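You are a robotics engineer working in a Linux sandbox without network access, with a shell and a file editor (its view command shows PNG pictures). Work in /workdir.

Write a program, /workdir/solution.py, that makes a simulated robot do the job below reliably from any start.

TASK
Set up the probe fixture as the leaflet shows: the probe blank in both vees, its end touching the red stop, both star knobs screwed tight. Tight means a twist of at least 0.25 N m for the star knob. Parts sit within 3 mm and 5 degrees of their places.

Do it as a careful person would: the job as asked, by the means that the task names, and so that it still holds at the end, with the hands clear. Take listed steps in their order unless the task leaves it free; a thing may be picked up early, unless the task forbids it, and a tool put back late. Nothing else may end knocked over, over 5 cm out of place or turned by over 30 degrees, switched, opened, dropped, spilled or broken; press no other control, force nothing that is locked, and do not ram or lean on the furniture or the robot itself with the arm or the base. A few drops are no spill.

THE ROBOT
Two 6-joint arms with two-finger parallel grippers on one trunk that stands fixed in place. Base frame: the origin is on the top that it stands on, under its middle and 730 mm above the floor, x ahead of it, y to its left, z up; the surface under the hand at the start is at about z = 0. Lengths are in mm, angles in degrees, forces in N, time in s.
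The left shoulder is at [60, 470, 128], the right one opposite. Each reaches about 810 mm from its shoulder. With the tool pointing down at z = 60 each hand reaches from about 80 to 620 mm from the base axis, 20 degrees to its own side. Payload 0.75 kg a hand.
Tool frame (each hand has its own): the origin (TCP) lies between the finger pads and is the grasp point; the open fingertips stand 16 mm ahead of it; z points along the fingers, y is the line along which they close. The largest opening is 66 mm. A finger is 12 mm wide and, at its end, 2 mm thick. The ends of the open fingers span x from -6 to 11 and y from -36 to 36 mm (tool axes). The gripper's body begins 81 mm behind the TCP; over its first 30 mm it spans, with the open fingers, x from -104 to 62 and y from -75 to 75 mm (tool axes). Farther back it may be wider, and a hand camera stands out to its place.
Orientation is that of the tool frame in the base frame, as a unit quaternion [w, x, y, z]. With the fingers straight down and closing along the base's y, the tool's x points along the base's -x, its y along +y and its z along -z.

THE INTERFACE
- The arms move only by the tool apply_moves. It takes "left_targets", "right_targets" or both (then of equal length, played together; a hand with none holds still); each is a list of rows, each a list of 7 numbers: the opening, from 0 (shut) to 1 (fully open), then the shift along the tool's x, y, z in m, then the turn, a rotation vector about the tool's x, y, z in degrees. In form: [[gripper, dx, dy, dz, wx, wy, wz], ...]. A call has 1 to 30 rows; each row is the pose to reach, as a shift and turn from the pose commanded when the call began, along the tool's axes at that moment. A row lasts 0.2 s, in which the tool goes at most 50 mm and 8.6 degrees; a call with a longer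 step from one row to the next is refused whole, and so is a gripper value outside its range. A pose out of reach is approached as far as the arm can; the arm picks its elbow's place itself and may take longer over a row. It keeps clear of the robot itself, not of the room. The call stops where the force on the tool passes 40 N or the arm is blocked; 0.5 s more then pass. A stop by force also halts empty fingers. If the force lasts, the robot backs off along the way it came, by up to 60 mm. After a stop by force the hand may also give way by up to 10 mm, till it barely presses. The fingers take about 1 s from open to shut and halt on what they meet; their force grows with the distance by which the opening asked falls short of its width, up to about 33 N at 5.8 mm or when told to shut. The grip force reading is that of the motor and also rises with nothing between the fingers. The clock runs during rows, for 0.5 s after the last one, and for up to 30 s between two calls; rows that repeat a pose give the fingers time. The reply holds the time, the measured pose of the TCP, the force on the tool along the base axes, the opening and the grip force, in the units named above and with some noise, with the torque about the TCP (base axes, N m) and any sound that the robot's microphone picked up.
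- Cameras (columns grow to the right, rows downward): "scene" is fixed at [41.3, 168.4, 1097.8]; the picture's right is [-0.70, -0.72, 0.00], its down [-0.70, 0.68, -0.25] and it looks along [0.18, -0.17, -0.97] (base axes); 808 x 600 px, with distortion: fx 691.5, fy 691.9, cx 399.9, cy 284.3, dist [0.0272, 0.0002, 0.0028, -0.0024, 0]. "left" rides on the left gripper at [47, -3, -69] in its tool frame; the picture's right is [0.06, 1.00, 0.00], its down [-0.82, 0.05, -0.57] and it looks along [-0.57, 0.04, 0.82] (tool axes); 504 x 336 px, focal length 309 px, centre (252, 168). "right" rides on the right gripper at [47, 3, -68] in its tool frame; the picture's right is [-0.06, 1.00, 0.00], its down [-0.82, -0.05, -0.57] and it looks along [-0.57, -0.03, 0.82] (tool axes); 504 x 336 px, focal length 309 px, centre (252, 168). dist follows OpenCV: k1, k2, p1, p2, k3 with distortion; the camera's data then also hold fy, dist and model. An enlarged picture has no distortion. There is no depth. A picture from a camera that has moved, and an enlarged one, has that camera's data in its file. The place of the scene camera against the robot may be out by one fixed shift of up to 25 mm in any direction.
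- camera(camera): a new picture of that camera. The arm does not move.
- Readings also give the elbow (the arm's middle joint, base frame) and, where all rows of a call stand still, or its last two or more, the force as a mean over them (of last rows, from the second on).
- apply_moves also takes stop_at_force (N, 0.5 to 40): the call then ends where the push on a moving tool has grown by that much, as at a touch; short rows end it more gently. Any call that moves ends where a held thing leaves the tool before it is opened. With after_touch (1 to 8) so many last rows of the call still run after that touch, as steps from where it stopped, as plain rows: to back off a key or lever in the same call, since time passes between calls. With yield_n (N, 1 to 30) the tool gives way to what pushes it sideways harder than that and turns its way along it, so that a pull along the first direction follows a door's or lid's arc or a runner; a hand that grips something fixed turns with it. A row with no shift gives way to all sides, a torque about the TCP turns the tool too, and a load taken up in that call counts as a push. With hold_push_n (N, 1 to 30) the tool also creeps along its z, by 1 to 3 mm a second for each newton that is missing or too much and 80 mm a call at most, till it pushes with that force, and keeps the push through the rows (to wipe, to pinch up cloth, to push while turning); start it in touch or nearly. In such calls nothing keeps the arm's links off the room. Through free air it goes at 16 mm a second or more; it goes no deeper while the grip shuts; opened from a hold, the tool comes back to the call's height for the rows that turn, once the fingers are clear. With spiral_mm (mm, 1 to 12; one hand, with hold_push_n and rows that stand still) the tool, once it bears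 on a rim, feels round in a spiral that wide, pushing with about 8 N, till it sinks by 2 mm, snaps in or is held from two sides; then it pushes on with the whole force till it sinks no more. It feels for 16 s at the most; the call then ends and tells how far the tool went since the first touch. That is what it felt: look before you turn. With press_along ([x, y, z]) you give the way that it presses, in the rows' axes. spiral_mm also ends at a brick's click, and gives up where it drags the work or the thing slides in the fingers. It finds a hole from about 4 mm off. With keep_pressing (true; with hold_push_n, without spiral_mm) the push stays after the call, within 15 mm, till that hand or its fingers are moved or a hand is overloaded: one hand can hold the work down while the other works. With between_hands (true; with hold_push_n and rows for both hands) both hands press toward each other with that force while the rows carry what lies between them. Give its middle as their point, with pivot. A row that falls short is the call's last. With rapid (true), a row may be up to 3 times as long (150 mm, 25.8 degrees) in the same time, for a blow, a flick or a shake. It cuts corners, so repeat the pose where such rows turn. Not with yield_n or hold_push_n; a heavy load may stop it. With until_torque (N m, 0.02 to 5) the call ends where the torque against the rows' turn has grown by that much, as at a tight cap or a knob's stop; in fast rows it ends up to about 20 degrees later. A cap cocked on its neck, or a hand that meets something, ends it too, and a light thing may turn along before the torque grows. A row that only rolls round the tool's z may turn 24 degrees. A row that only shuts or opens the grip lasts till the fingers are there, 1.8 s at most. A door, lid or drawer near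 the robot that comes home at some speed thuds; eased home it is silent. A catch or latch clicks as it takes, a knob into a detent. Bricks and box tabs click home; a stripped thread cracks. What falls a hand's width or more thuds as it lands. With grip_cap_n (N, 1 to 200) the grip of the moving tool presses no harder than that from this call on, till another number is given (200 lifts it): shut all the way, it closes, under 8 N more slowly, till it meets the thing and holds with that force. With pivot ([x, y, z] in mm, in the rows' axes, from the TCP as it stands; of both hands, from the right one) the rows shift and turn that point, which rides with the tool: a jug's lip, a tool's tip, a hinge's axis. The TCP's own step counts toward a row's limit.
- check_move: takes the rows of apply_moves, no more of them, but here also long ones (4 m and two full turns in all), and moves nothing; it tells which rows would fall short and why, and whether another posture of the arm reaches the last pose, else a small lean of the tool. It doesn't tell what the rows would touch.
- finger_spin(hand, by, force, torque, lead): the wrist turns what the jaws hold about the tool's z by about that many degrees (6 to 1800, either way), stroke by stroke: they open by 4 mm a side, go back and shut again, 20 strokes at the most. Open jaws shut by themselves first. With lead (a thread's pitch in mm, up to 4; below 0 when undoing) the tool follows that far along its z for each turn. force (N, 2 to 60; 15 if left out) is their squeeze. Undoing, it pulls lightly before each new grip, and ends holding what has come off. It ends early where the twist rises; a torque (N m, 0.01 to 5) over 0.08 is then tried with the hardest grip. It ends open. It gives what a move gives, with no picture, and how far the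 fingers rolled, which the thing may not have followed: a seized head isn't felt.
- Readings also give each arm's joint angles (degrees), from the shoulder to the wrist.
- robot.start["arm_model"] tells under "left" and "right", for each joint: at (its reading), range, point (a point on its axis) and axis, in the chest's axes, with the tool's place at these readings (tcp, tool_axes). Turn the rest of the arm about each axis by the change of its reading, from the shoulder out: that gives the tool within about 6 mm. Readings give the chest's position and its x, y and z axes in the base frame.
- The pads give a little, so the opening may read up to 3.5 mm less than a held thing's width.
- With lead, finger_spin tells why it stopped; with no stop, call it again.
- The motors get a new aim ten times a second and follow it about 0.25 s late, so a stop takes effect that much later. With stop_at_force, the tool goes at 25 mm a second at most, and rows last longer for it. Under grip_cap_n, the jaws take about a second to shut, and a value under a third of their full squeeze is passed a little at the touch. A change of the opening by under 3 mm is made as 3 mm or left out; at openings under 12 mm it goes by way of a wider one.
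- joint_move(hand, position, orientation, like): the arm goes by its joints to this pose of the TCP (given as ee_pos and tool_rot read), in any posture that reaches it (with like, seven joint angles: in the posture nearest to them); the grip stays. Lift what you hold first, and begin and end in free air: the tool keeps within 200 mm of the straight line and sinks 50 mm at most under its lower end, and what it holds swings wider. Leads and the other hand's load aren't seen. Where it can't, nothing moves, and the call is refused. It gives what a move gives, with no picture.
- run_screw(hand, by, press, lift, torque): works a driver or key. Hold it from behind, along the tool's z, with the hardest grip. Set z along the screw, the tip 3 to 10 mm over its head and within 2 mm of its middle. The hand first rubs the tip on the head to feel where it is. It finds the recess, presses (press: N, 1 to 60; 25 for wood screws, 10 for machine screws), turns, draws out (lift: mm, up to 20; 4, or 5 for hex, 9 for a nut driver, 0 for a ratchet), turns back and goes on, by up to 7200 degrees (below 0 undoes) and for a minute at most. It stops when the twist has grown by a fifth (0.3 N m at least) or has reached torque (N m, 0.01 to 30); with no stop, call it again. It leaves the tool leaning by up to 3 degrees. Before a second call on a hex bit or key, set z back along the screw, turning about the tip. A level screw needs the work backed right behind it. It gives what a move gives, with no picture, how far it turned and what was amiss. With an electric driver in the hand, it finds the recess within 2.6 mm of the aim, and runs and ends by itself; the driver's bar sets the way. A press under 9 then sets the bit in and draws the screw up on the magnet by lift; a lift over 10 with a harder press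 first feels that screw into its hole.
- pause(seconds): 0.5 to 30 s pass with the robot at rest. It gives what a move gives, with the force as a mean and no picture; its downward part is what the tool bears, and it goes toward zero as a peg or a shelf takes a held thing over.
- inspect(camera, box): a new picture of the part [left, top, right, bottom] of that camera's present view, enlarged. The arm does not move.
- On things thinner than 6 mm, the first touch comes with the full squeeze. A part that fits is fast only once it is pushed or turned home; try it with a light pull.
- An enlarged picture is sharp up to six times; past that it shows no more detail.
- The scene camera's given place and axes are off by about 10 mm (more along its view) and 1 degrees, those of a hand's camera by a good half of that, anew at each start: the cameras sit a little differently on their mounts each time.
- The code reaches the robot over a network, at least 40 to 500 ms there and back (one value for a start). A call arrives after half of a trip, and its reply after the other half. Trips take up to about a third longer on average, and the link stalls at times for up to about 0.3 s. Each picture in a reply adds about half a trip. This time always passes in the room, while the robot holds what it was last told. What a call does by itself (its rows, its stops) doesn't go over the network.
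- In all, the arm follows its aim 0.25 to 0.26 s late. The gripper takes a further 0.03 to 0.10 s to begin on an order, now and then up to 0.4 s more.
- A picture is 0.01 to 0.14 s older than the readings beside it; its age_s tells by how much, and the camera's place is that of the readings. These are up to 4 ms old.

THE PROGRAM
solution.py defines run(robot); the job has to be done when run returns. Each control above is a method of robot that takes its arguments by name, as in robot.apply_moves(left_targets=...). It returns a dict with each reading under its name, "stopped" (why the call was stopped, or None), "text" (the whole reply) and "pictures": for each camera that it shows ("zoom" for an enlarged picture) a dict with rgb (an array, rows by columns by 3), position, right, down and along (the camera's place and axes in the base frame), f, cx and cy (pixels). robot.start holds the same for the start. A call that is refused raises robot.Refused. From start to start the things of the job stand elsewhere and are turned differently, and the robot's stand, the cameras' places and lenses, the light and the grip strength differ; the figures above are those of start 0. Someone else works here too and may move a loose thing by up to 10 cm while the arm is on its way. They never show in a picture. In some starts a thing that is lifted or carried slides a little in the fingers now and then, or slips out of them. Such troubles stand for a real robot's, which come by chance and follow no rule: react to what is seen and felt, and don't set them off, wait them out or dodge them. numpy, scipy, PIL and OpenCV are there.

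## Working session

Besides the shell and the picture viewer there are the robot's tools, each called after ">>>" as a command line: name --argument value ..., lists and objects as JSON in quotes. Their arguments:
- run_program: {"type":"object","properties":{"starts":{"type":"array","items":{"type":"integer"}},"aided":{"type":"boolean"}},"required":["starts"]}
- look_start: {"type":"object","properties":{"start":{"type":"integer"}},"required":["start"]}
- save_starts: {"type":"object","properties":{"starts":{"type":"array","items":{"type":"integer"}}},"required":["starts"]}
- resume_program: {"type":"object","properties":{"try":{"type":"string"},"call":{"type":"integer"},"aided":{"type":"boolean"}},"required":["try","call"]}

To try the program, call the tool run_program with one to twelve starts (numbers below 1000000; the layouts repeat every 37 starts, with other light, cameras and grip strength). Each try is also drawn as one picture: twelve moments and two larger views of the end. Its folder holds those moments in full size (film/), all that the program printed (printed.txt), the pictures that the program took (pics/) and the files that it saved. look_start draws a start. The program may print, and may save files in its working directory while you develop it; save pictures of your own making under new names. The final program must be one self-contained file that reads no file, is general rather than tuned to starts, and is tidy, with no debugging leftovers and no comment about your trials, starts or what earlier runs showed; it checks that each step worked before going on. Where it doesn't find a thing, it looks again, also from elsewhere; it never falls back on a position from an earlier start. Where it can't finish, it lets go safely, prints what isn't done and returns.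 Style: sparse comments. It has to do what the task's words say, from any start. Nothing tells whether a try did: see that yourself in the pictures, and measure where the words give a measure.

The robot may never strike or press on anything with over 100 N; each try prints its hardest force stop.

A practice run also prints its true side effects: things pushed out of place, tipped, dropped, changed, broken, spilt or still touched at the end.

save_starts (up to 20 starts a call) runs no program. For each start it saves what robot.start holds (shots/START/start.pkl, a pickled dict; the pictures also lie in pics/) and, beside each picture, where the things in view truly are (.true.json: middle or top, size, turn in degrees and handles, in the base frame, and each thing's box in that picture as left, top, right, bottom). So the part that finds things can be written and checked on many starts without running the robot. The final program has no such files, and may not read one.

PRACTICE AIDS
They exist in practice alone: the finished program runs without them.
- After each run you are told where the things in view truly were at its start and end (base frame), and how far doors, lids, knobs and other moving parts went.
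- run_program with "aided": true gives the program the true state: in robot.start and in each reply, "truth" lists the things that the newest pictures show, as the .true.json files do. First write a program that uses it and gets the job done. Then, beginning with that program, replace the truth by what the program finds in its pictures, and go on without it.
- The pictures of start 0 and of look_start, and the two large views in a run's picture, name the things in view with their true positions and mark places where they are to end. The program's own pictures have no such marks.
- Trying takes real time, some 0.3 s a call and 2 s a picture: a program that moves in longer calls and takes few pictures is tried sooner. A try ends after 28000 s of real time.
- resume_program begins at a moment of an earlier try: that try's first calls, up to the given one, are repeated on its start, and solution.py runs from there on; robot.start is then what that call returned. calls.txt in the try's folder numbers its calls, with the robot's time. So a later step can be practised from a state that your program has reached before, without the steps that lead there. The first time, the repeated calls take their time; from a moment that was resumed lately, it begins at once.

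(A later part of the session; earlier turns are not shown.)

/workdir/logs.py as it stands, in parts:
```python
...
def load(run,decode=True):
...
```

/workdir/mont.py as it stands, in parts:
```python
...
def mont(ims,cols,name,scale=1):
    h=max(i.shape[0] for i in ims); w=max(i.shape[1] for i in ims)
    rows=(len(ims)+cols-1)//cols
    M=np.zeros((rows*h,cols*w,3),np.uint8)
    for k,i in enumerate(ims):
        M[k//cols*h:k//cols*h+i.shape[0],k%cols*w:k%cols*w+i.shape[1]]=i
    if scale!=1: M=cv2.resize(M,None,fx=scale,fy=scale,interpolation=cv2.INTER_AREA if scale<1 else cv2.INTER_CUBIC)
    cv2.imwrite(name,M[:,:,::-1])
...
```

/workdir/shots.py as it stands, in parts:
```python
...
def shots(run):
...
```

```bash
cd /workdir; cat src/a_base.py src/b_sight.py
```

```text
import copy
import time

import cv2
import numpy as np
from scipy import ndimage
from scipy.optimize import least_squares
from scipy.spatial.transform import Rotation

UP = np.array([0.0, 0.0, 1.0])


def unit(v):
    v = np.asarray(v, float)
    return v / np.linalg.norm(v)


def rot(v):
    """Matrix of a rotation vector in degrees."""
    return cv2.Rodrigues(np.radians(np.asarray(v, float)))[0]


def rotvec(R):
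    return Rotation.from_matrix(R).as_rotvec(degrees=True)


def frame(R=None, p=(0, 0, 0)):
    T = np.eye(4)
    if R is not None:
        T[:3, :3] = R
    T[:3, 3] = p
    return T


def inv(T):
    return frame(T[:3, :3].T, -T[:3, :3].T @ T[:3, 3])


def apply(T, pts):
    return np.asarray(pts, float) @ T[:3, :3].T + T[:3, 3]


def shifted(T, d):
    return frame(T[:3, :3], T[:3, 3] + d)


def heading(deg):
    return np.array([np.cos(np.radians(deg)), np.sin(np.radians(deg)), 0.0])


def azimuth(v):
    return np.degrees(np.arctan2(v[1], v[0]))


def wrap(a):
    return (a + 180) % 360 - 180


def angle_between(a, b):
    return np.degrees(np.arccos(np.clip(unit(a) @ unit(b), -1, 1)))


def tool_axes(yaw, lean=0.0):
    """Fingers down with the camera looking toward yaw; lean swings the fingertips that way."""
    return rot([0, 0, yaw]) @ rot([0, 180 - lean, 0])


class Chain:
    """Kinematics of one arm: waist, shoulder, elbow, forearm roll, wrist pitch, wrist roll."""

    def __init__(self, model, chest):
        keep = [0, 1, 3, 4, 5, 6]
        pts = np.array(model["point"])[keep]
        self.shoulder = pts[1] + chest
        self.upper = np.linalg.norm(pts[2] - pts[1])
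        self.fore = np.linalg.norm(pts[4] - pts[2])
        self.hand = np.linalg.norm(np.array(model["tcp"]) - pts[4])
        self.range = np.array(model["range"])[keep]
        d, out = pts[2] - pts[1], heading(azimuth(pts[4] - pts[1]))
        self.crook = np.degrees(np.arctan2(d @ out, d[2])) - model["at"][1]

    def links(self, q):
        """Joint origins, joint axes and the tool frame."""
        Rw = rot([0, 0, q[0]])
        side = Rw[:, 1]
        elbow = self.shoulder + Rw @ rot([0, q[1] + self.crook, 0]) @ UP * self.upper
        Rf = Rw @ rot([0, q[1] + q[2], 0])
        wrist = elbow + Rf[:, 2] * self.fore
        Rr = Rf @ rot([0, 0, q[3]])
        Rt = Rr @ rot([0, q[4], 0]) @ rot([0, 0, q[5]])
        origins = np.array([self.shoulder, self.shoulder, elbow, wrist, wrist, wrist])
        axes = np.array([UP, side, side, Rf[:, 2], Rr[:, 1], Rt[:, 2]])
        return origins, axes, frame(Rt, wrist + Rt[:, 2] * self.hand)

    def forward(self, q):
        return self.links(q)[2]

    def inverse(self, T):
        """Elbow-up joint angles, or None out of reach."""
        w = T[:3, 3] - T[:3, 2] * self.hand - self.shoulder
        d = np.linalg.norm(w)
        c = (d * d - self.upper ** 2 - self.fore ** 2) / (2 * self.upper * self.fore)
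        if abs(c) >= 1:
            return None
        bend = np.arccos(c)
        lean = np.arctan2(np.hypot(w[0], w[1]), w[2]) - np.arctan2(self.fore * np.sin(bend), self.upper + self.fore * c)
        q0, q1, q2 = azimuth(w), np.degrees(lean) - self.crook, np.degrees(bend) + self.crook
        M = (rot([0, 0, q0]) @ rot([0, q1 + q2, 0])).T @ T[:3, :3]
        return np.array([q0, q1, q2, np.degrees(np.arctan2(M[1, 2], M[0, 2])),
                         np.degrees(np.arccos(np.clip(M[2, 2], -1, 1))), np.degrees(np.arctan2(M[2, 1], -M[2, 0]))])

    def margin(self, q):
        """Degrees to the nearest joint limit or singular posture."""
        if q is None:
            return -1.0
        return min((q - self.range[:, 0]).min(), (self.range[:, 1] - q).min(), q[2] - self.crook - 14, q[4] - 15)


def read_pose(reply, side):
    w, x, y, z = reply[side + "_tool_rot"]
    return frame(Rotation.from_quat([x, y, z, w]).as_matrix(), reply[side + "_ee_pos"])


LIGHT = np.log(np.arange(256, dtype=np.float32) + 6)


def ramp(x, lo, hi):
    return np.clip((x - lo) / (hi - lo), 0, 1)


def tones(rgb):
    """Log brightness, redness and blueness."""
    c = LIGHT[rgb]
    return np.stack([c.mean(-1), c[..., 0] - c[..., 1], c[..., 2] - c[..., 1]], -1)


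def remap(image, uv, how=cv2.INTER_LINEAR, outside=None):
    flat = np.asarray(uv, np.float32).reshape(-1, 2)
    grid = np.concatenate([flat, np.zeros((-len(flat) % 512 or 512, 2), np.float32)]).reshape(-1, 512, 2)
    border = cv2.BORDER_REPLICATE if outside is None else cv2.BORDER_CONSTANT
    out = cv2.remap(image, grid, None, how, borderMode=border, borderValue=outside or 0)
    return out.reshape(-1, *image.shape[2:])[:len(flat)].reshape(*np.shape(uv)[:-1], *image.shape[2:])


def lens_frame(picture):
    axes = np.array([picture["right"], picture["down"], picture["along"]]).T
    return frame(Rotation.from_matrix(axes).as_matrix(), picture["position"])


class View:
    """A hand camera's picture, with its pose as the arm's calibration gives it."""

    def __init__(self, rig, picture, width):
        self.rig, self.width = rig, width
        self.rgb = cv2.GaussianBlur(np.ascontiguousarray(picture["rgb"][..., :3]), (3, 3), 0.6)
        self.f, self.centre = picture["f"], np.array([picture["cx"], picture["cy"]]) - 0.5
        self.q = rig.chain.inverse(lens_frame(picture) @ inv(rig.given_mount))
        self.refresh()

    def refresh(self):
        self.set_pose(self.rig.true_pose(self.q) @ self.rig.mount)
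        self.hidden = np.zeros(self.rgb.shape[:2], np.uint8)
        for side in (-1, 1):
            c = apply(inv(self.rig.mount), finger_points(FINGER_SHADE, self.width, side))
            uv = c[:, :2] / np.maximum(c[:, 2:], 3) * self.f + self.centre
            for piece in (uv[:12], uv[8:]):
                cv2.fillConvexPoly(self.hidden, cv2.convexHull(np.round(piece).astype(np.int32)), 1)

    def set_pose(self, T):
        self.T, self.eye = T, T[:3, 3]

    def project(self, X):
        c = (X - self.eye) @ self.T[:3, :3]
        return c[..., :2] / np.maximum(c[..., 2:], 1) * self.f + self.centre

    def rays(self, uv):
        xy = (np.asarray(uv, float) - self.centre) / self.f
        return np.concatenate([xy, np.ones_like(xy[..., :1])], -1) @ self.T[:3, :3].T

    def scale(self, point):
        """Pixels to the millimetre at a point."""
        return self.f / max((point - self.eye) @ self.T[:3, 2], 1)

    def clear(self, uv):
        return remap(self.hidden, uv, cv2.INTER_NEAREST, 1) == 0

    def tones(self, uv):
        return tones(remap(self.rgb, uv)) - self.rig.mat

    def normals(self, X, tangent):
        """Image points, and image normals that point to the tangent's right as the camera sees it."""
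        uv = self.project(X)
        d = self.project(X + 0.1 * tangent) - uv
        d /= np.linalg.norm(d, axis=-1, keepdims=True) + 1e-9
        return uv, np.stack([-d[..., 1], d[..., 0]], -1)

    def slopes(self, X, normal, about):
        """How far each point moves along its image normal for a turn (degrees) about a point and for a shift."""
        c = (X - self.eye) @ self.T[:3, :3]
        g = np.column_stack([normal, -(normal * c[:, :2]).sum(1) / c[:, 2]]) * (self.f / c[:, 2:]) @ self.T[:3, :3].T
        return np.hstack([np.radians(np.cross(X - about, g)), g])

    def profiles(self, uv, normal, offsets):
        line = uv[:, None] + normal[:, None] * offsets[:, None]
        along = np.stack([normal[:, 1], -normal[:, 0]], -1)[:, None]
        rgb = remap(self.rgb, np.stack([line - 1.3 * along, line, line + 1.3 * along])).astype(np.float32).mean(0)
        return rgb, self.clear(line)

    def find_edges(self, uv, normal, reach, rise=None, masked=True):
        """Offset along the normal and strength of the best edge; rise weights the change of tones if its sense is known."""
        step = max(0.5, reach / 12)
        k = max(1, round(1 / step))
        n = int(reach / step) + k + 1
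        offsets = np.arange(-n, n + 1) * step
        rgb, clear = self.profiles(uv, normal, offsets)
        if not masked:
            clear = np.ones_like(clear)
        d = (rgb[:, 2 * k:] - rgb[:, :-2 * k]) / (ndimage.uniform_filter1d(rgb, 6 * k + 1, 1)[:, k:-k] + 14)
        d = np.stack([d.mean(-1), d[..., 0] - d[..., 1], d[..., 2] - d[..., 1]], -1)
        e = np.sqrt((d * d) @ [1, 4, 2])
        if rise is not None:
            signed = (d * rise[:, None]).sum(-1)
            e = np.where(np.abs(rise).sum(1)[:, None] > 0, np.maximum(signed, 0), e)
        offsets = offsets[k:-k]
        a, b, c = e[:, :-2], e[:, 1:-1], e[:, 2:]
        peaks = (b >= a) & (b > c) & clear[:, :-2 * k - 2] & clear[:, 2 * k + 2:]
        j = (peaks * np.sqrt(np.minimum(b, 0.6)) * np.exp(-(offsets[1:-1] / reach) ** 2)).argmax(1)
        i = np.arange(len(j))
        a, b, c = a[i, j], b[i, j], c[i, j]
        found = peaks[i, j]
        return offsets[j + 1] + found * step / 2 * (a - c) / np.minimum(a - 2 * b + c, -1e-6), b * found


def is_mat(t):
    return ramp(t[..., 1], 0.16, 0.07) * ramp(t[..., 2], 0.32, 0.2)


def is_wood(t):
    return ramp(t[..., 1], 0.22, 0.34) * ramp(t[..., 1], 1.0, 0.8) * ramp(t[..., 2], -0.06, -0.18)


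def is_grey(t):
    return ramp(t[..., 1], 0.07, 0.16) * ramp(t[..., 1], 0.6, 0.45) * ramp(t[..., 2], -0.18, -0.06) * ramp(t[..., 2], 0.5, 0.35)


def segment(a, b, spacing):
    a, b = np.asarray(a, float), np.asarray(b, float)
    n = max(2, round(np.linalg.norm(b - a) / spacing))
    return a + (b - a) * ((np.arange(n) + 0.5) / n)[:, None], np.tile(unit(b - a), (n, 1))


def circle(centre, radius, n):
    a = (np.arange(n) + 0.5) * 2 * np.pi / n
    out = np.column_stack([np.cos(a), np.sin(a), np.zeros(n)])
    return centre + radius * out, np.cross(UP, out)


def joined(pieces):
    return tuple(np.concatenate(column) for column in zip(*pieces))


def finger_points(points, width, side):
    return (np.asarray(points, float) + [0, width / 2, 0]) * [1, side, 1]


FINGER_SHADE = [(x * s, y, z) for x, y0, y1, z in ((7, -1, 3.5, 17.5), (13, 0, 15, -10), (21, 2, 28, -40), (36, 2, 60, -62))
                for s in (-1, 1) for y in (y0, y1)]
```

```bash
cd /workdir; cat src/c_calib.py src/dev.py src/x_simplearm.py; cat cal1.py an7.py shots.py
```

```text
PLATE_HALF, PLATE_TOP = (130, 65), 20.0
BOARD_HALF, BOARD_TOP = {"left": (130, 125), "right": (130, 125)}, 9.0
HOLES = np.array([(-50, -42), (-50, -8), (50, -42), (50, -8), (-105, 30), (110.3, -25), (-50, 48), (50, 48)], float)


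class Rig:
    """An arm's true geometry: joint offsets, sag under gravity, the camera's mount, link lengths and the base's seat."""

    SPREAD = np.array([2, 1, 1, 4, 3, 3, 0.08, 0.15, 0.5, 0.4, 0.7, 0.7, 0.7, 7, 7, 7, 1, 1, 0.3, 0.3, 1, 1, 1.5])

    def __init__(self, start, side):
        self.side = side
        self.chain = Chain(start["arm_model"][side], np.array(start["chest position"]))
        self.given_mount = inv(read_pose(start, side)) @ lens_frame(start["pictures"][side])
        self.mat = np.zeros(3, np.float32)
        self.set_errors(np.zeros(len(self.SPREAD)))

    def set_errors(self, x):
        self.errors = x
        self.mount = frame(rot(x[10:13]) @ self.given_mount[:3, :3], self.given_mount[:3, 3] + x[13:16])
        self.real = copy.copy(self.chain)
        self.real.upper += x[16]
        self.real.fore += x[17]
        R = rot([x[18], x[19], 0])
        self.seat = frame(R, self.chain.shoulder - R @ self.chain.shoulder + x[20:])

    def weight_torques(self, q):
        origins, axes, T = self.chain.links(q)
        masses = ((0.8, (origins[1] + origins[2]) / 2, 1), (0.65, (origins[2] + origins[3]) / 2, 2),
                  (0.9, origins[3] + 75 * T[:3, 2], 4))
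        lever = np.array([sum(m * (p - origins[j]) for m, p, last in masses if last >= j) for j in range(1, 5)])
        return 9.8e-3 * (lever[:, 0] * axes[1:5, 1] - lever[:, 1] * axes[1:5, 0])

    def slack(self, q):
        return self.errors[:6] + np.r_[0, self.errors[6:10] * self.weight_torques(q), 0]

    def true_pose(self, q):
        return self.seat @ self.real.forward(q + self.slack(q))

    def joints_for(self, T):
        """The readings at which the tool truly has this pose."""
        q = self.real.inverse(inv(self.seat) @ T)
        return None if q is None else q - self.slack(q - self.errors[:6])

    def twists(self, q):
        """The camera's turn about the origin and its shift for each error."""
        def turns(axes, points):
            return np.hstack([axes, np.radians(np.cross(points, axes))])

        def shifts(axes):
            return np.hstack([np.zeros_like(axes), axes])

        origins, axes, T = self.real.links(q + self.slack(q))
        joints = turns(axes, origins)
        return np.vstack([joints, joints[1:5] * self.weight_torques(q)[:, None],
                          turns(T[:3, :3].T, (T @ self.mount)[:3, 3]), shifts(T[:3, :3].T),
                          shifts(np.array([unit(origins[2] - origins[1]), axes[3]])),
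                          turns(np.eye(3)[:2], origins[0]), shifts(np.eye(3))]).T


class Landmark:
    """A flat slab on the table: the plate or a parts board."""

    def __init__(self, half, top, colour, holes=()):
        self.half, self.top, self.colour, self.holes = np.array(half, float), top, colour, holes
        self.place = None

    @property
    def T(self):
        return frame(rot([0, 0, self.place[2]]), [*self.place[:2], 0])

    def covers(self, X, margin=0.0):
        return (np.abs(apply(inv(self.T), X)[..., :2]) < self.half + margin).all(-1)

    def outline(self, eye, fine):
        eye = apply(inv(self.T), eye)
        corners = self.half * [(-1, -1), (1, -1), (1, 1), (-1, 1)]
        pieces = []
        for a, b in zip(corners, np.roll(corners, -1, 0)):
            facing = (eye[:2] - a) @ [b[1] - a[1], a[0] - b[0]] > 0
            z = 0 if facing and not len(self.holes) else self.top
            X, t = segment([*a, z], [*b, z], 7)
            pieces.append((X, t, np.zeros(len(X), bool)))
        for hole in self.holes if fine else ():
            pieces.append((*circle([*hole, self.top - 0.3], 4.1, 12), np.ones(12, bool)))
        return joined(pieces)

    def observe(self, view, reach, cover=None):
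        """Model points, the image points that match them and the image normals."""
        X, t, hole = self.outline(view.eye, reach < 6)
        W = apply(self.T, X)
        uv, n = view.normals(W, t @ self.T[:3, :3].T)
        keep = view.clear(uv) & ((W - view.eye) @ view.T[:3, 2] > 30) & (np.linalg.norm(W - view.eye, axis=1) < 520)
        if cover is not None and keep.any():
            keep[keep] = ~cover(view.eye, W[keep])
        X, uv, n, hole = X[keep], uv[keep], n[keep], hole[keep]
        if len(X) < 6:
            return None
        if reach < 6:
            offset, strength = view.find_edges(uv, n, reach, np.where(hole[:, None], [1.0, 0, 0], [0, -3.0, 0]))
            beyond = is_mat(view.tones(uv + n * (offset[:, None] + 4)))
            good = (strength > 0.1) & (hole | (beyond > 0.5))
        else:
            offsets = np.arange(-reach - 5, reach + 6)
            line = uv[:, None] + n[:, None] * offsets[:, None]
            seen, clear = view.tones(line), view.clear(line)
            inner, outer = (ndimage.uniform_filter1d(kind(seen) * clear, 5, 1) for kind in (self.colour, is_mat))
            fit = inner[:, 2:-8] * outer[:, 8:-2]
            j = (fit * np.exp(-0.5 * (offsets[5:-5] / reach) ** 2)).argmax(1)
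            offset, good = offsets[5:-5][j], fit[np.arange(len(j)), j] > 0.4
        if good.sum() < 6:
            return None
        return X[good], (uv + n * offset[:, None])[good], n[good]

    def search(self, views, xs, ys, turns):
        """Rough place from colour alone; returns how well it fits."""
        step = 5
        grid = np.stack([*np.meshgrid(np.arange(xs[0] - 170, xs[1] + 170, step), np.arange(ys[0] - 170, ys[1] + 170, step))], -1)
        X = np.concatenate([grid, np.full_like(grid[..., :1], self.top)], -1).astype(float)
        own, mat, seen = np.zeros((3, *X.shape[:2]), np.float32)
        for view in views:
            uv = view.project(X)
            clear = view.clear(uv) & (np.linalg.norm(X - view.eye, axis=-1) < 520)
            t = view.tones(uv)
            own += clear * self.colour(t) * (t[..., 0] > 3.7)
            mat += clear * is_mat(t)
            seen += clear
        own, mat = own / (seen + 0.3), mat / (seen + 0.3)
        local = np.stack(np.meshgrid(*[np.arange(-34, 35) * step] * 2), -1)
        best = -1
        for turn in turns:
            out = (np.abs(local @ rot([0, 0, turn])[:2, :2]) - self.half).max(-1)
            inside, ring = ((m / m.sum()).astype(np.float32) for m in (out < 0, (out > 0) & (out < 20)))
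            score = cv2.matchTemplate(own - mat, inside, cv2.TM_CCORR) + cv2.matchTemplate(mat - own, ring, cv2.TM_CCORR)
            j, i = np.unravel_index(score.argmax(), score.shape)
            if score[j, i] > best:
                best, self.place = score[j, i], np.array([*grid[j + 34, i + 34], turn], float)
        return best


def pull(residual, scale):
    return 1 / (1 + (residual / scale) ** 2)


class Calibration:
    """Fits both arms' errors and the landmarks' places to all that was seen of the landmarks and fingers."""

    PLAY = np.array([0.04] * 3 + [0.15] * 3)

    def __init__(self, rigs):
        self.rigs = rigs
        self.marks = {side: Landmark(BOARD_HALF[side], BOARD_TOP, is_wood) for side in rigs}
        self.marks["plate"] = Landmark(PLATE_HALF, PLATE_TOP, is_grey, HOLES)
        self.sightings = {}
        self.fingers = {side: [] for side in rigs}

    def measure(self, views, reach, cover=None):
        for view in views:
            for name, mark in self.marks.items():
                seen = None if mark.place is None else mark.observe(view, reach, cover)
                self.sightings.pop((view, name), None)
                if seen:
                    self.sightings[view, name] = seen

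    def solve(self, scale, rounds=2):
        m = len(Rig.SPREAD)
        size = 2 * m + 3 * len(self.marks)
        slots = {side: slice(m * k, m * k + m) for k, side in enumerate(self.rigs)}
        places = {name: slice(2 * m + 3 * k, 2 * m + 3 * k + 3) for k, name in enumerate(self.marks)}
        views = {view for view, _ in self.sightings}
        for _ in range(rounds):
            H, g = np.eye(size) * 1e-4, np.zeros(size)
            for side, rig in self.rigs.items():
                H[slots[side], slots[side]] += np.diag(rig.SPREAD ** -2.0)
                g[slots[side]] -= rig.errors / rig.SPREAD ** 2
                mount = slice(slots[side].start + 10, slots[side].start + 16)
                for r, J in self.finger_residuals(rig):
                    w = pull(r, scale) / len(r) * 12 / scale ** 2
                    H[mount, mount] += J.T @ (J * w[:, None])
                    g[mount] -= J.T @ (w * r)
            twists = {view: view.rig.twists(view.q) for view in views}
            for (view, name), (X, uv, n) in self.sightings.items():
                mark = self.marks[name]
                W = apply(mark.T, X)
                r = ((view.project(W) - uv) * n).sum(1)
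                A = view.slopes(W, n, view.eye)
                w = pull(r, scale) * 0.3 / scale ** 2
                N, b = A.T @ (A * w[:, None]), A.T @ (w * r)
                soften = np.linalg.inv(np.eye(6) + N * self.PLAY ** 2)
                B = np.zeros((6, size))
                B[:, slots[view.rig.side]] = -twists[view]
                B[:, places[name]] = np.array([[0, 0, 0, 1, 0, 0], [0, 0, 0, 0, 1, 0], [0, 0, 1, *np.radians(np.cross(mark.T[:3, 3], UP))]]).T
                B[3:] += np.radians(np.cross(B[:3].T, view.eye)).T
                H += B.T @ soften @ N @ B
                g -= B.T @ soften @ b
            d = np.linalg.solve(H, g)
            for side, rig in self.rigs.items():
                rig.set_errors(rig.errors + d[slots[side]])
            for name, mark in self.marks.items():
                if mark.place is not None:
                    mark.place = mark.place + d[places[name]]
            for view in views:
                view.set_pose(view.rig.true_pose(view.q) @ view.rig.mount)

    def finger_residuals(self, rig):
        return []

    def settle(self, views, reaches):
        for reach in reaches:
            self.measure(views, reach)
            self.solve(max(0.5, reach / 4))
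            for view in views:
                view.refresh()

    def misfit(self, views, name):
        """Median distance in pixels between a landmark's edges and the model's, and their number."""
        r = [((view.project(apply(self.marks[name].T, X)) - uv) * n).sum(1)
             for (view, other), (X, uv, n) in self.sightings.items() if other == name and view in views]
        r = np.abs(np.concatenate(r)) if r else np.array([9.0])
        return np.median(r), len(r)


def learn_mat_colour(views):
    t = np.concatenate([tones(view.rgb[::6, ::6]).reshape(-1, 3) for view in views])
    t = t[t[:, 0] > 3.9]
    green = t[t[:, 1] < np.percentile(t[:, 1], 10) + 0.1]
    views[0].rig.mat = np.array([0, *np.median(green[:, 1:], 0)], np.float32)
import pickle as _pk
class Rec:
    def __init__(s, robot):
        s.r=robot; s.start=robot.start; s.Refused=robot.Refused; s.n=0
        s.f=open('log.pkl','wb'); s.put('start',{},robot.start)
    def put(s,name,kw,r):
        d={k:v for k,v in r.items() if k!='pictures'}
        d['pictures']={c:{a:(cv2.imencode('.png',b)[1] if a=='rgb' else b) for a,b in p.items()} for c,p in r.get('pictures',{}).items()}
        _pk.dump((s.n,name,kw,d),s.f); s.f.flush()
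    def note(s,name,**kw):
        _pk.dump((s.n,'note:'+name,kw,{}),s.f); s.f.flush()
    def __getattr__(s,name):
        def call(**kw):
            s.n+=1
            r=getattr(s.r,name)(**kw); s.put(name,kw,r); return r
        return call
class SArm:
    def __init__(s, robot, side):
        s.robot=robot; s.side=side
        s.chain=Chain(robot.start['arm_model'][side],np.array([0,0,128.]))
        s.last=robot.start; s.cmd=read_pose(robot.start,side); s.cmd[:3,:3]=tool_axes(0); s.grip=1.0
    def read(s): return read_pose(s.last,s.side)
    def send(s,poses,**kw):
        for k in range(0,len(poses),30):
            rows=[]
            for T in poses[k:k+30]:
                D=inv(s.cmd)@T; rows.append([s.grip,*(D[:3,3]/1000).tolist(),*rotvec(D[:3,:3]).tolist()])
            s.last=s.robot.apply_moves(**{s.side+'_targets':rows},**kw); s.cmd=poses[k:k+30][-1].copy()
            s.robot.note('cmd',side=s.side,T=s.cmd)
            if s.last['stopped']: print('stopped',s.last['stopped']); return s.last
        return s.last
    def goto(s,T):
        q0,q1=s.chain.inverse(s.cmd),s.chain.inverse(T)
        n=1
        while True:
            P=[s.cmd]+[s.chain.forward(q0+(q1-q0)*(k+1)/n) for k in range(n)]
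            D=[inv(a)@b for a,b in zip(P,P[1:])]
            if all(np.linalg.norm(d[:3,3])<48 and np.linalg.norm(rotvec(d[:3,:3]))<8.4 for d in D): break
            n+=1
        return s.send(P[1:])
from shots import *
for f in ('b_sight','c_calib'): exec(open(f'/workdir/src/{f}.py').read())
def calibrate(st,verbose=True):
    s,S,tr=shots(f'007_start{st}')
    rigs={h:Rig(s,h) for h in ('left','right')}; C=Calibration(rigs)
    for x in S: x['v']=View(rigs[x['side']],x['p'],x['read'][x['side']+'_width'])
    t0=time.time(); sc=[]
    for h,sg in (('left',1),('right',-1)):
        V=[x['v'] for x in S if x['side']==h and x['tag']=='survey']
        learn_mat_colour(V)
        sc.append(C.marks[h].search(V,(230,470),sorted((sg*150,sg*450)),range(-24,25,3)))
        C.settle(V,(40,25,14,8,4))
    V=[x['v'] for x in S if x['tag'] in('survey','plate')]
    for v in V: v.refresh()
    P=C.marks['plate']; sc.append(P.search(V,(150,470),(-170,220),range(0,180,4)))
    C.settle(V,(20,10,6))
    d=[]
    for k in range(2):
        P.place[2]+=180; X=apply(P.T,np.c_[HOLES,np.full(8,20)])
        d.append(np.mean(np.concatenate([(v.tones(v.project(X))[:,0])[v.clear(v.project(X))] for v in V])))
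    if d[0]<d[1]: P.place[2]+=180
    P.place[2]=wrap(P.place[2])
    C.settle(V,(4,3,2,2))
    for x in S: x['v'].refresh()
    if verbose:
        print(st,'t %.1f'%(time.time()-t0),np.array(sc),'plate',P.place,tr[0]['centre'][:2],tr[0]['yaw'],'L',C.marks['left'].place,'R',C.marks['right'].place,' '.join('%.2f/%d'%C.misfit(V,n) for n in C.marks))
    return C,S,tr
ALL=(0,1,4,9,11,14,16,20,28,32,34,36)
if __name__=='__main__':
    for st in ALL: calibrate(st)
from cal1 import *
import os
data=[]
for st in ALL:
    C,S,tr=calibrate(st,False)
    for h in ('left','right'):
        data.append((C.rigs[h],[x['v'] for x in S if x['side']==h and x['tag']=='finger' and x['v'].width>5]))
def model(g,w):
    xa,xb,t,dx1,dy1,dx2,dy2,y0=g; out=[]
    for side in (-1,1):
        P=finger_points([(xa+dx1*40,y0+t+dy1*40,-24),(xa+dx1*.5,y0+t+dy1*.5,15.5),(xa,y0+t*.8,16),(xa,y0+t*.2,16),(xa-.7,y0,16),(xb+.7,y0,16),(xb,y0,15.5),(xb-dx2*45,y0+dy2*45,-29)],w,side)
        for k,n in ((0,16),(2,2),(4,6),(6,16)):
            a,b=P[k],P[k+1]; s=((np.arange(n)+.5)/n)[:,None]
            out.append((a+(b-a)*s,np.tile(unit(b-a)*side,(n,1))))
    return joined(out)
g=np.array([6,-6,2,.25,.4,.25,.05,0.])
def M(r,x): return frame(rot(x[:3])@r.mount[:3,:3],r.mount[:3,3]+x[3:])
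xs=np.zeros((len(data),6))
for it,reach in enumerate((30,25,20,14,10,6,4,3,2,2,2)):
    H=np.eye(8)*1e-3;b=np.zeros(8);R=[]
    for k,(rig,V) in enumerate(data):
        obs=[]
        for v in V:
            v.set_pose(M(rig,xs[k])); X,t=model(g,v.width); uv,n=v.normals(X,t)
            rr=reach*v.f/309; off,e=v.find_edges(uv,n,rr,np.tile([SG:=-1.0,0,0],(len(X),1)),masked=False)
            ok=(e>.25)&(uv>3).all(1)&(uv<[500,332]).all(1); obs.append((v,ok,(uv+n*off[:,None])[ok],n[ok]))
        def f(x):
            o=[]
            for v,ok,m,n in obs:
                v.set_pose(M(rig,xs[k]+x[:6])); o.append(((v.project(model(g+x[6:],v.width)[0][ok])-m)*n).sum(1)*(309/v.f)**.5)
            return np.concatenate(o)
        r=f(np.zeros(14)); J=np.stack([(f(e*1e-3)-r)/1e-3 for e in np.eye(14)],1); w=pull(r,max(.4,reach/5))/max(.4,reach/5)**2*.1
        A=J.T@(J*w[:,None]); c=J.T@(w*r); pr=np.array([.3,.3,1.5,1.5,1.5,4])**-2.; A[:6,:6]+=np.diag(pr); c[:6]+=pr*xs[k]
        K=A[6:,:6]@np.linalg.inv(A[:6,:6]); H+=A[6:,6:]-K@A[:6,6:]; b+=c[6:]-K@c[:6]; R.append((A,c,np.median(abs(r)),len(r)))
    dg=-np.linalg.solve(H,b)*(it>0); g=g+dg
    for k,(A,c,_,_) in enumerate(R): xs[k]-=np.linalg.solve(A[:6,:6],c[:6]+A[:6,6:]@dg)
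    print(reach,g.round(3),np.mean([x[2] for x in R]),np.mean([x[3] for x in R]))
print(xs.mean(0),xs.std(0)); print(np.array([r.errors[10:16] for r,_ in data]).mean(0),(np.array([r.errors[10:16] for r,_ in data])+xs).std(0))
ims=[]
for k in (3,8,21):
  for j in (0,3,5):
    rig,V=data[k]; v=V[j]; v.set_pose(M(rig,xs[k])); im=v.rgb.copy()
    for u in v.project(model(g,v.width)[0]): cv2.circle(im,tuple(np.round(u*16).astype(int).tolist()),16,(255,0,0),-1,8,4)
    ims.append(im)
mont(ims,3,'tmp/m.png')
from common import *
def shots(run):
    Lg=load(run); out=[]; truth=None; tag=None
    for i,(n,name,kw,r) in enumerate(Lg):
        if name=='note:shot': tag=kw
        if name=='note:truth': truth=kw['things']
        if name in('apply_moves','pause'): last=r
        if name in('camera','inspect'):
            out.append(dict(tag=tag['tag'],thing=tag.get('thing'),side=kw['camera'],p=list(r['pictures'].values())[0],read=last,zoom=name=='inspect'))
    return Lg[0][3],out,truth
```

```bash
cd /workdir; sed -i 's/SG:=-1.0/SG:=1.0/' an7.py; time python3 an7.py; cat common.py mont.py logs.py src/x_exp2.py; ls start0/pics pics
```

```text
30 [ 6.   -6.    2.    0.25  0.4   0.25  0.05  0.  ] 5.422276070609523 464.625
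25 [ 8.25 -1.71  1.45  0.2   0.44  0.35  0.1   0.08] 2.3702187334250837 461.4166666666667
20 [ 8.31 -1.66  1.69  0.2   0.44  0.36  0.1  -0.03] 0.31044522569666816 461.6666666666667
14 [ 8.37 -1.66  1.59  0.2   0.45  0.36  0.1  -0.04] 0.21793209866554553 457.875
10 [ 8.38 -1.64  1.57  0.2   0.45  0.36  0.1  -0.04] 0.19882961939920593 452.7916666666667
6 [ 8.4  -1.61  1.56  0.2   0.45  0.36  0.1  -0.04] 0.19435192031127435 450.875
4 [ 8.4  -1.61  1.55  0.2   0.45  0.36  0.1  -0.04] 0.17683274441446195 448.0
3 [ 8.41 -1.6   1.54  0.2   0.45  0.36  0.1  -0.04] 0.17276608728330622 446.5833333333333
2 [ 8.41 -1.59  1.53  0.2   0.45  0.36  0.1  -0.04] 0.16618085238047706 445.875
2 [ 8.41 -1.58  1.53  0.2   0.45  0.36  0.1  -0.04] 0.1593974273156604 445.8333333333333
2 [ 8.41 -1.58  1.53  0.2   0.45  0.36  0.1  -0.04] 0.15695222371400408 445.875
[ 0.03  0.   -0.04  0.    0.04  0.67] [0.14 0.07 0.28 0.62 0.59 0.84]
[-0.07  0.03 -0.02 -0.35  0.04 -0.55] [0.43 0.38 0.32 3.36 4.29 4.57]
exec(open('/workdir/src/a_base.py').read())
from logs import load
from mont import mont,L
import pickle,json
np.set_printoptions(suppress=True,linewidth=200,precision=2)
def camT(p):
    R=np.array([p['right'],p['down'],p['along']]).T; u,_,v=np.linalg.svd(R); return frame(u@v,p['position'])
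def proj(p,T,X):
    c=apply(inv(T),X); return np.stack([p['f']*c[...,0]/c[...,2]+p['cx'],p['f']*c[...,1]/c[...,2]+p['cy']],-1)
def ortho(p,T,P,w,h,z,s):
    gx,gy=np.meshgrid(np.arange(-w,w,s),np.arange(h,-h,-s))
    X=apply(P,np.stack([gx,gy,np.full_like(gx,z)],-1)); c=apply(inv(T),X)
    x,y=c[...,0]/c[...,2],c[...,1]/c[...,2]
    if 'dist' in p:
        k1,k2,p1,p2,k3=p['dist']; r2=x*x+y*y; m=1+k1*r2+k2*r2*r2
        x,y=x*m+2*p1*x*y+p2*(r2+2*x*x),y*m+p1*(r2+2*y*y)+2*p2*x*y
    return cv2.remap(p['rgb'],(p['f']*x+p['cx']).astype('f4'),(p.get('fy',p['f'])*y+p['cy']).astype('f4'),cv2.INTER_CUBIC)
import pickle,sys,numpy as np,cv2
def mont(ims,cols,name,scale=1):
    h=max(i.shape[0] for i in ims); w=max(i.shape[1] for i in ims)
    rows=(len(ims)+cols-1)//cols
    M=np.zeros((rows*h,cols*w,3),np.uint8)
    for k,i in enumerate(ims):
        M[k//cols*h:k//cols*h+i.shape[0],k%cols*w:k%cols*w+i.shape[1]]=i
    if scale!=1: M=cv2.resize(M,None,fx=scale,fy=scale,interpolation=cv2.INTER_AREA if scale<1 else cv2.INTER_CUBIC)
    cv2.imwrite(name,M[:,:,::-1])
from PIL import Image
def L(p): return np.array(Image.open(p).convert('RGB'))
if __name__=='__main__':
    a=sys.argv[1:]; cols=int(a[0]); sc=float(a[1])
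    mont([L(p) for p in a[2:]],cols,'/workdir/tmp/m.png',sc)
import pickle,cv2,glob
def load(run,decode=True):
    d=sorted(glob.glob(f'/workdir/runs/{run}*'))[0]
    out=[]
    with open(d+'/log.pkl','rb') as f:
        while True:
            try: e=pickle.load(f)
            except Exception: break
            if decode:
                for p in e[3].get('pictures',{}).values(): p['rgb']=cv2.imdecode(p['rgb'],cv2.IMREAD_UNCHANGED)
            out.append(e)
    return out
SURVEY=[(260,300,90,-10),(460,340,60,-10),(140,140,0,-10),(260,60,0,-10),(220,220,-90,-10),(420,220,-90,-10),(500,540,-90,-10),(500,380,-120,-10),(300,500,-120,-10),(340,140,-180,-10),(340,380,-180,-25)]
def run(robot):
    robot=Rec(robot)
    A={h:SArm(robot,h) for h in ('left','right')}
    truth={}
    def add(r):
        for t in r['truth']: truth[(t['name'],tuple(t['centre']))]=t
    add(robot.start)
    plate=[t for t in robot.start['truth'] if t['name']=='tooling plate'][0]
    c=np.array(plate['centre']); c[2]=20
    park={'left':frame(tool_axes(0),[280,500,230]),'right':frame(tool_axes(0),[280,-500,230])}
    for h in A: A[h].goto(park[h])
    def shot(a,tag,**kw):
        robot.pause(seconds=0.5); robot.note('shot',tag=tag,**kw); r=robot.camera(camera=a.side); add(r); return r['pictures'][a.side]
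    for h,a in A.items():
        sg=1 if h=='left' else -1
        for x,y,yaw,lean in SURVEY:
            a.goto(frame(tool_axes(yaw*sg,lean),[x,y*sg,200])); shot(a,'survey')
        az=azimuth(c-a.chain.shoulder)
        for dy,lean in ((160,-20),(90,-10),(0,0),(-90,-15),(-160,-25)):
            R=tool_axes(az+dy*sg,lean); view=R@unit([-0.35,0,0.92])
            for back in (0,30,60,90,120):
                T=frame(R,c-view*270-R@[47,0,-69]-heading(az)*back)
                if a.chain.margin(a.chain.inverse(T))>2 and T[0,3]<440: a.goto(T); shot(a,'plate'); break
        a.goto(frame(tool_axes(0),[300,330*sg,130]))
        for g in (1,.7,.4,.15,0,1):
            a.grip=g; a.send([a.cmd]); shot(a,'finger')
            if g in (.15,1): robot.inspect(camera=h,box=[168,84,336,196] if g<1 else [100,80,226,164])
        for t in list(truth.values()):
            p=np.array(t['centre'])
            if p[1]*sg<=0 or t['name'] in ('tooling plate','clamp board','probe fixture leaflet') or 'board' in t['name']: continue
            az=azimuth(p-a.chain.shoulder)
            for dy in (-50,50):
                R=tool_axes(az+dy); view=R@unit([-0.36,0,0.93]); T=frame(R,p-view*175-R@[47,0,-69])
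                if a.chain.margin(a.chain.inverse(T))<2 or np.linalg.norm((T[:3,3]-a.chain.shoulder)[:2])<190 or (T[0,3]>480 and abs(T[1,3])<280): continue
                a.goto(T); shot(a,'close',thing=t); robot.inspect(camera=h,box=[139,15,365,166])
        a.goto(frame(tool_axes(0),[300,330*sg,200])); a.goto(park[h])
    robot.note('truth',things=list(truth.values()))
pics:

start0/pics:
000_left.json
000_left.png
000_right.json
000_right.png
000_scene.json
000_scene.png
real	1m45.979s
user	1m39.305s
sys	0m1.779s
```

View /workdir/start0/pics/000_scene.png

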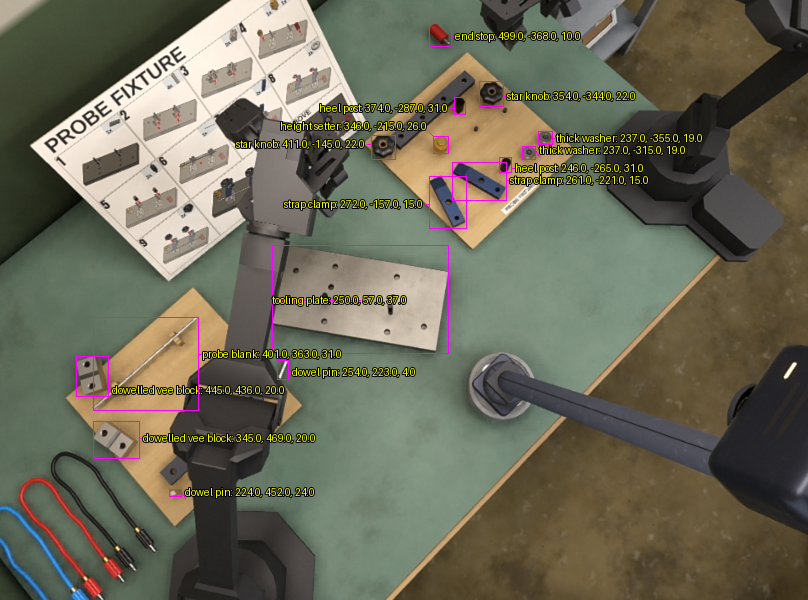

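View /workdir/tmp/m.png

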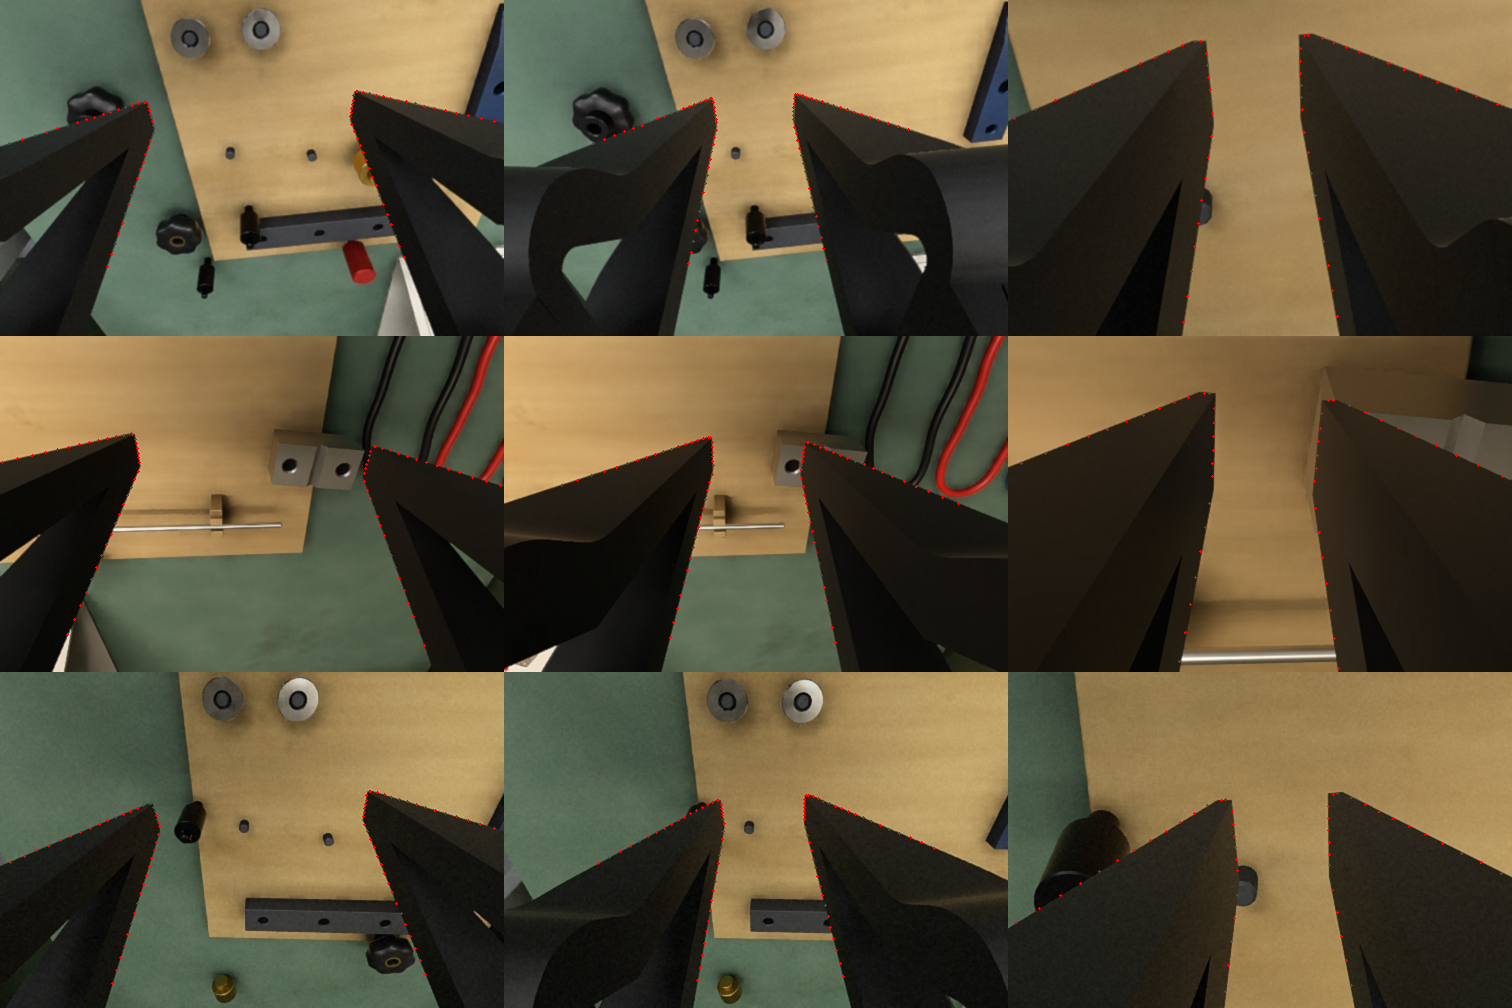

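```bash
cd /workdir
cat an8.py; python3 - <<'E'
from shots import *
import collections
for st in (0,1,4,9,11,14,16,20,28,32,34,36):
    s,S,tr=shots(f'007_start{st}')
    print(st,[(t['name'][:9],t['centre'][2],t['tilt']) for t in tr if t.get('tilt',0)>3 ])
print(tr[:4])
E
```

```text
from shots import *
import sys
exec(open('/workdir/src/b_sight.py').read())
src=open('/workdir/src/c_calib.py').read()
src=src.replace('np.zeros(16)','np.zeros(25)').replace('slice(16 * k, 16 * k + 16)','slice(25 * k, 25 * k + 25)').replace('slice(32 + 3 * k, 35 + 3 * k)','slice(50 + 3 * k, 53 + 3 * k)').replace('41','59').replace('x[13:])','x[13:16])').replace('slots[side].stop)','slots[side].start+16)')
exec(src)
Rig.SPREAD=np.r_[Rig.SPREAD,[1e-3]*9]
def true_pose(s,q):
    e=s.errors; ch=s.chain; u,f=ch.upper,ch.fore; ch.upper+=e[21]; ch.fore+=e[22]
    T=ch.forward(q+s.slack(q)+np.r_[0,0,0,0,e[23]*(q[4]-80)/50,e[24]*q[5]/100]); ch.upper,ch.fore=u,f
    R=rot([e[19],e[20],0]); return frame(R,ch.shoulder-R@ch.shoulder+e[16:19])@T
old=Rig.twists
def twists(s,q):
    cols=[]; T0=s.true_pose(q)
    for k in range(16,25):
        s.errors[k]+=1e-2; D=s.true_pose(q)@inv(T0); s.errors[k]-=1e-2
        cols.append(np.r_[rotvec(D[:3,:3]),D[:3,3]]*100)
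    return np.hstack([old(s,q),np.array(cols).T])
Rig.true_pose=true_pose; Rig.twists=twists
exec(open('cal1.py').read().split('\n',2)[2].split('ALL=')[0])
base=Rig.SPREAD.copy()
for st in (1,9,36):
    Rig.SPREAD=base.copy()
    C,S,tr=calibrate(st,False); V=[x['v'] for x in S if x['tag'] in('survey','plate')]
    for name,ex,top in (('none',[0]*9,19),('shift',[5,5,3]+[0]*6,19),('tilt',[5,5,3,.5,.5,0,0,0,0],19),('all',[5,5,3,.5,.5,2,2,.5,.5],19),('all18',[5,5,3,.5,.5,2,2,.5,.5],18),('all20',[5,5,3,.5,.5,2,2,.5,.5],20)):
        Rig.SPREAD=np.r_[base[:16],np.maximum(ex,1e-3)]; C.marks['plate'].top=top
        C.settle(V,(3,2,2))
        print(st,name,' '.join('%.3f'%C.misfit(V,n)[0] for n in C.marks),C.marks['plate'].place-[*tr[0]['centre'][:2],tr[0]['yaw']],*[r.errors[16:].round(1) for r in C.rigs.values()])
    print([r.errors[:16].round(2) for r in C.rigs.values()])
0 [('dowel pin', 4.0, 90), ('end stop', 10.0, 90)]
1 [('dowelled ', 18.0, 14), ('dowelled ', 18.0, 14), ('star knob', 13.0, 180)]
4 [('dowelled ', 18.0, 15), ('end stop', 22.0, 180)]
9 [('heel post', 14.0, 124)]
11 [('strap cla', 13.0, 12), ('heel post', 17.0, 90), ('end stop', 10.0, 90)]
14 [('heel post', 8.0, 90), ('end stop', 22.0, 180), ('dowel pin', 4.0, 90)]
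16 [('heel post', 17.0, 90), ('heel post', 17.0, 90), ('strap cla', 13.0, 10), ('height se', 17.0, 180)]
20 [('dowel pin', 4.0, 90), ('strap cla', 13.0, 10), ('star knob', 15.0, 45)]
28 [('strap cla', 13.0, 9), ('star knob', 20.0, 90)]
32 [('height se', 17.0, 180)]
34 [('dowelled ', 19.0, 18), ('strap cla', 11.0, 38), ('height se', 12.0, 90)]
36 [('dowelled ', 17.0, 35)]
[{'name': 'tooling plate', 'centre': [356.0, 85.0, 37.0], 'size': [260.0, 130.0, 74.0], 'yaw': -4.0, 'tilt': 0, 'foot_top_z': [0.0, 74.0]}, {'name': 'dowel pin', 'centre': [311.0, 432.0, 24.0], 'size': [8.0, 8.0, 30.0], 'yaw': -34.0, 'tilt': 0, 'foot_top_z': [9.0, 39.0]}, {'name': 'dowel pin', 'centre': [333.0, 322.0, 24.0], 'size': [8.0, 8.0, 30.0], 'yaw': 141.0, 'tilt': 0, 'foot_top_z': [9.0, 39.0]}, {'name': 'dowel pin', 'centre': [311.0, 206.0, 24.0], 'size': [8.0, 8.0, 30.0], 'yaw': -110.0, 'tilt': 0, 'foot_top_z': [9.0, 39.0]}]
```

```bash
cd /workdir; cat > an9.py <<'E'
from shots import *
import sys
name=sys.argv[1]; ims=[]
for st in (0,1,4,9,11,14,16,20,28,32,34,36):
    s,S,tr=shots(f'007_start{st}')
    for x in S:
        if x['tag']=='close' and x['zoom'] and x['thing']['name'].startswith(name):
            im=x['p']['rgb'][20:320,100:404].copy()
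            cv2.putText(im,f"{st} z{x['thing']['centre'][2]:.0f} t{x['thing']['tilt']}",(4,14),0,.5,(255,255,0),1)
            ims.append((x['thing']['tilt'],im))
ims.sort(key=lambda a:-a[0])
n=int(sys.argv[2])
mont([i for _,i in ims[:n]],5,'tmp/m.png')
E
python3 an9.py "heel post" 20
python3 - <<'E'
import json,glob,collections,pickle
c=collections.defaultdict(list)
for st in range(37):
    seen={}
    for f in glob.glob(f'/workdir/shots/{st}/pics/*.true.json'):
        d=json.load(open(f))
        d=d if isinstance(d,list) else d.get('things',d)
        for t in d:
            seen[(t['name'],tuple(t['centre']))]=t
    for t in seen.values():
        c[t['name']].append((t['centre'][2],t.get('tilt',0)))
for k,v in c.items(): print(k,sorted(collections.Counter(v).items()))
E
```

```text
tooling plate [((37.0, 0), 37)]
dowel pin [((4.0, 90), 5), ((13.0, 90), 1), ((15.0, 0), 11), ((24.0, 0), 109)]
dowelled vee block [((11.0, 0), 1), ((17.0, 17), 1), ((17.0, 18), 1), ((17.0, 30), 1), ((17.0, 35), 1), ((18.0, 14), 3), ((18.0, 15), 2), ((18.0, 16), 3), ((18.0, 18), 1), ((18.0, 22), 1), ((19.0, 16), 2), ((19.0, 18), 1), ((20.0, 0), 56)]
heel post [((8.0, 90), 3), ((11.0, 103), 3), ((14.0, 124), 1), ((17.0, 90), 4), ((22.0, 0), 9), ((31.0, 0), 54)]
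strap clamp [((6.0, 0), 2), ((10.0, 28), 1), ((11.0, 38), 1), ((12.0, 10), 1), ((13.0, 9), 2), ((13.0, 10), 2), ((13.0, 12), 2), ((15.0, 0), 62)]
thick washer [((19.0, 0), 74)]
end stop [((10.0, 90), 4), ((12.0, 96), 3), ((19.0, 90), 1), ((22.0, 0), 6), ((22.0, 180), 2), ((31.0, 0), 20)]
height setter [((12.0, 90), 3), ((17.0, 0), 8), ((17.0, 180), 2), ((21.0, 90), 1), ((26.0, 0), 22)]
probe blank [((31.0, 0), 37)]
star knob [((13.0, 0), 2), ((13.0, 180), 1), ((15.0, 45), 1), ((20.0, 90), 1), ((22.0, 0), 17)]
clamp board [((12.0, 0), 2)]
probe fixture leaflet [((133.0, 0), 1)]
```

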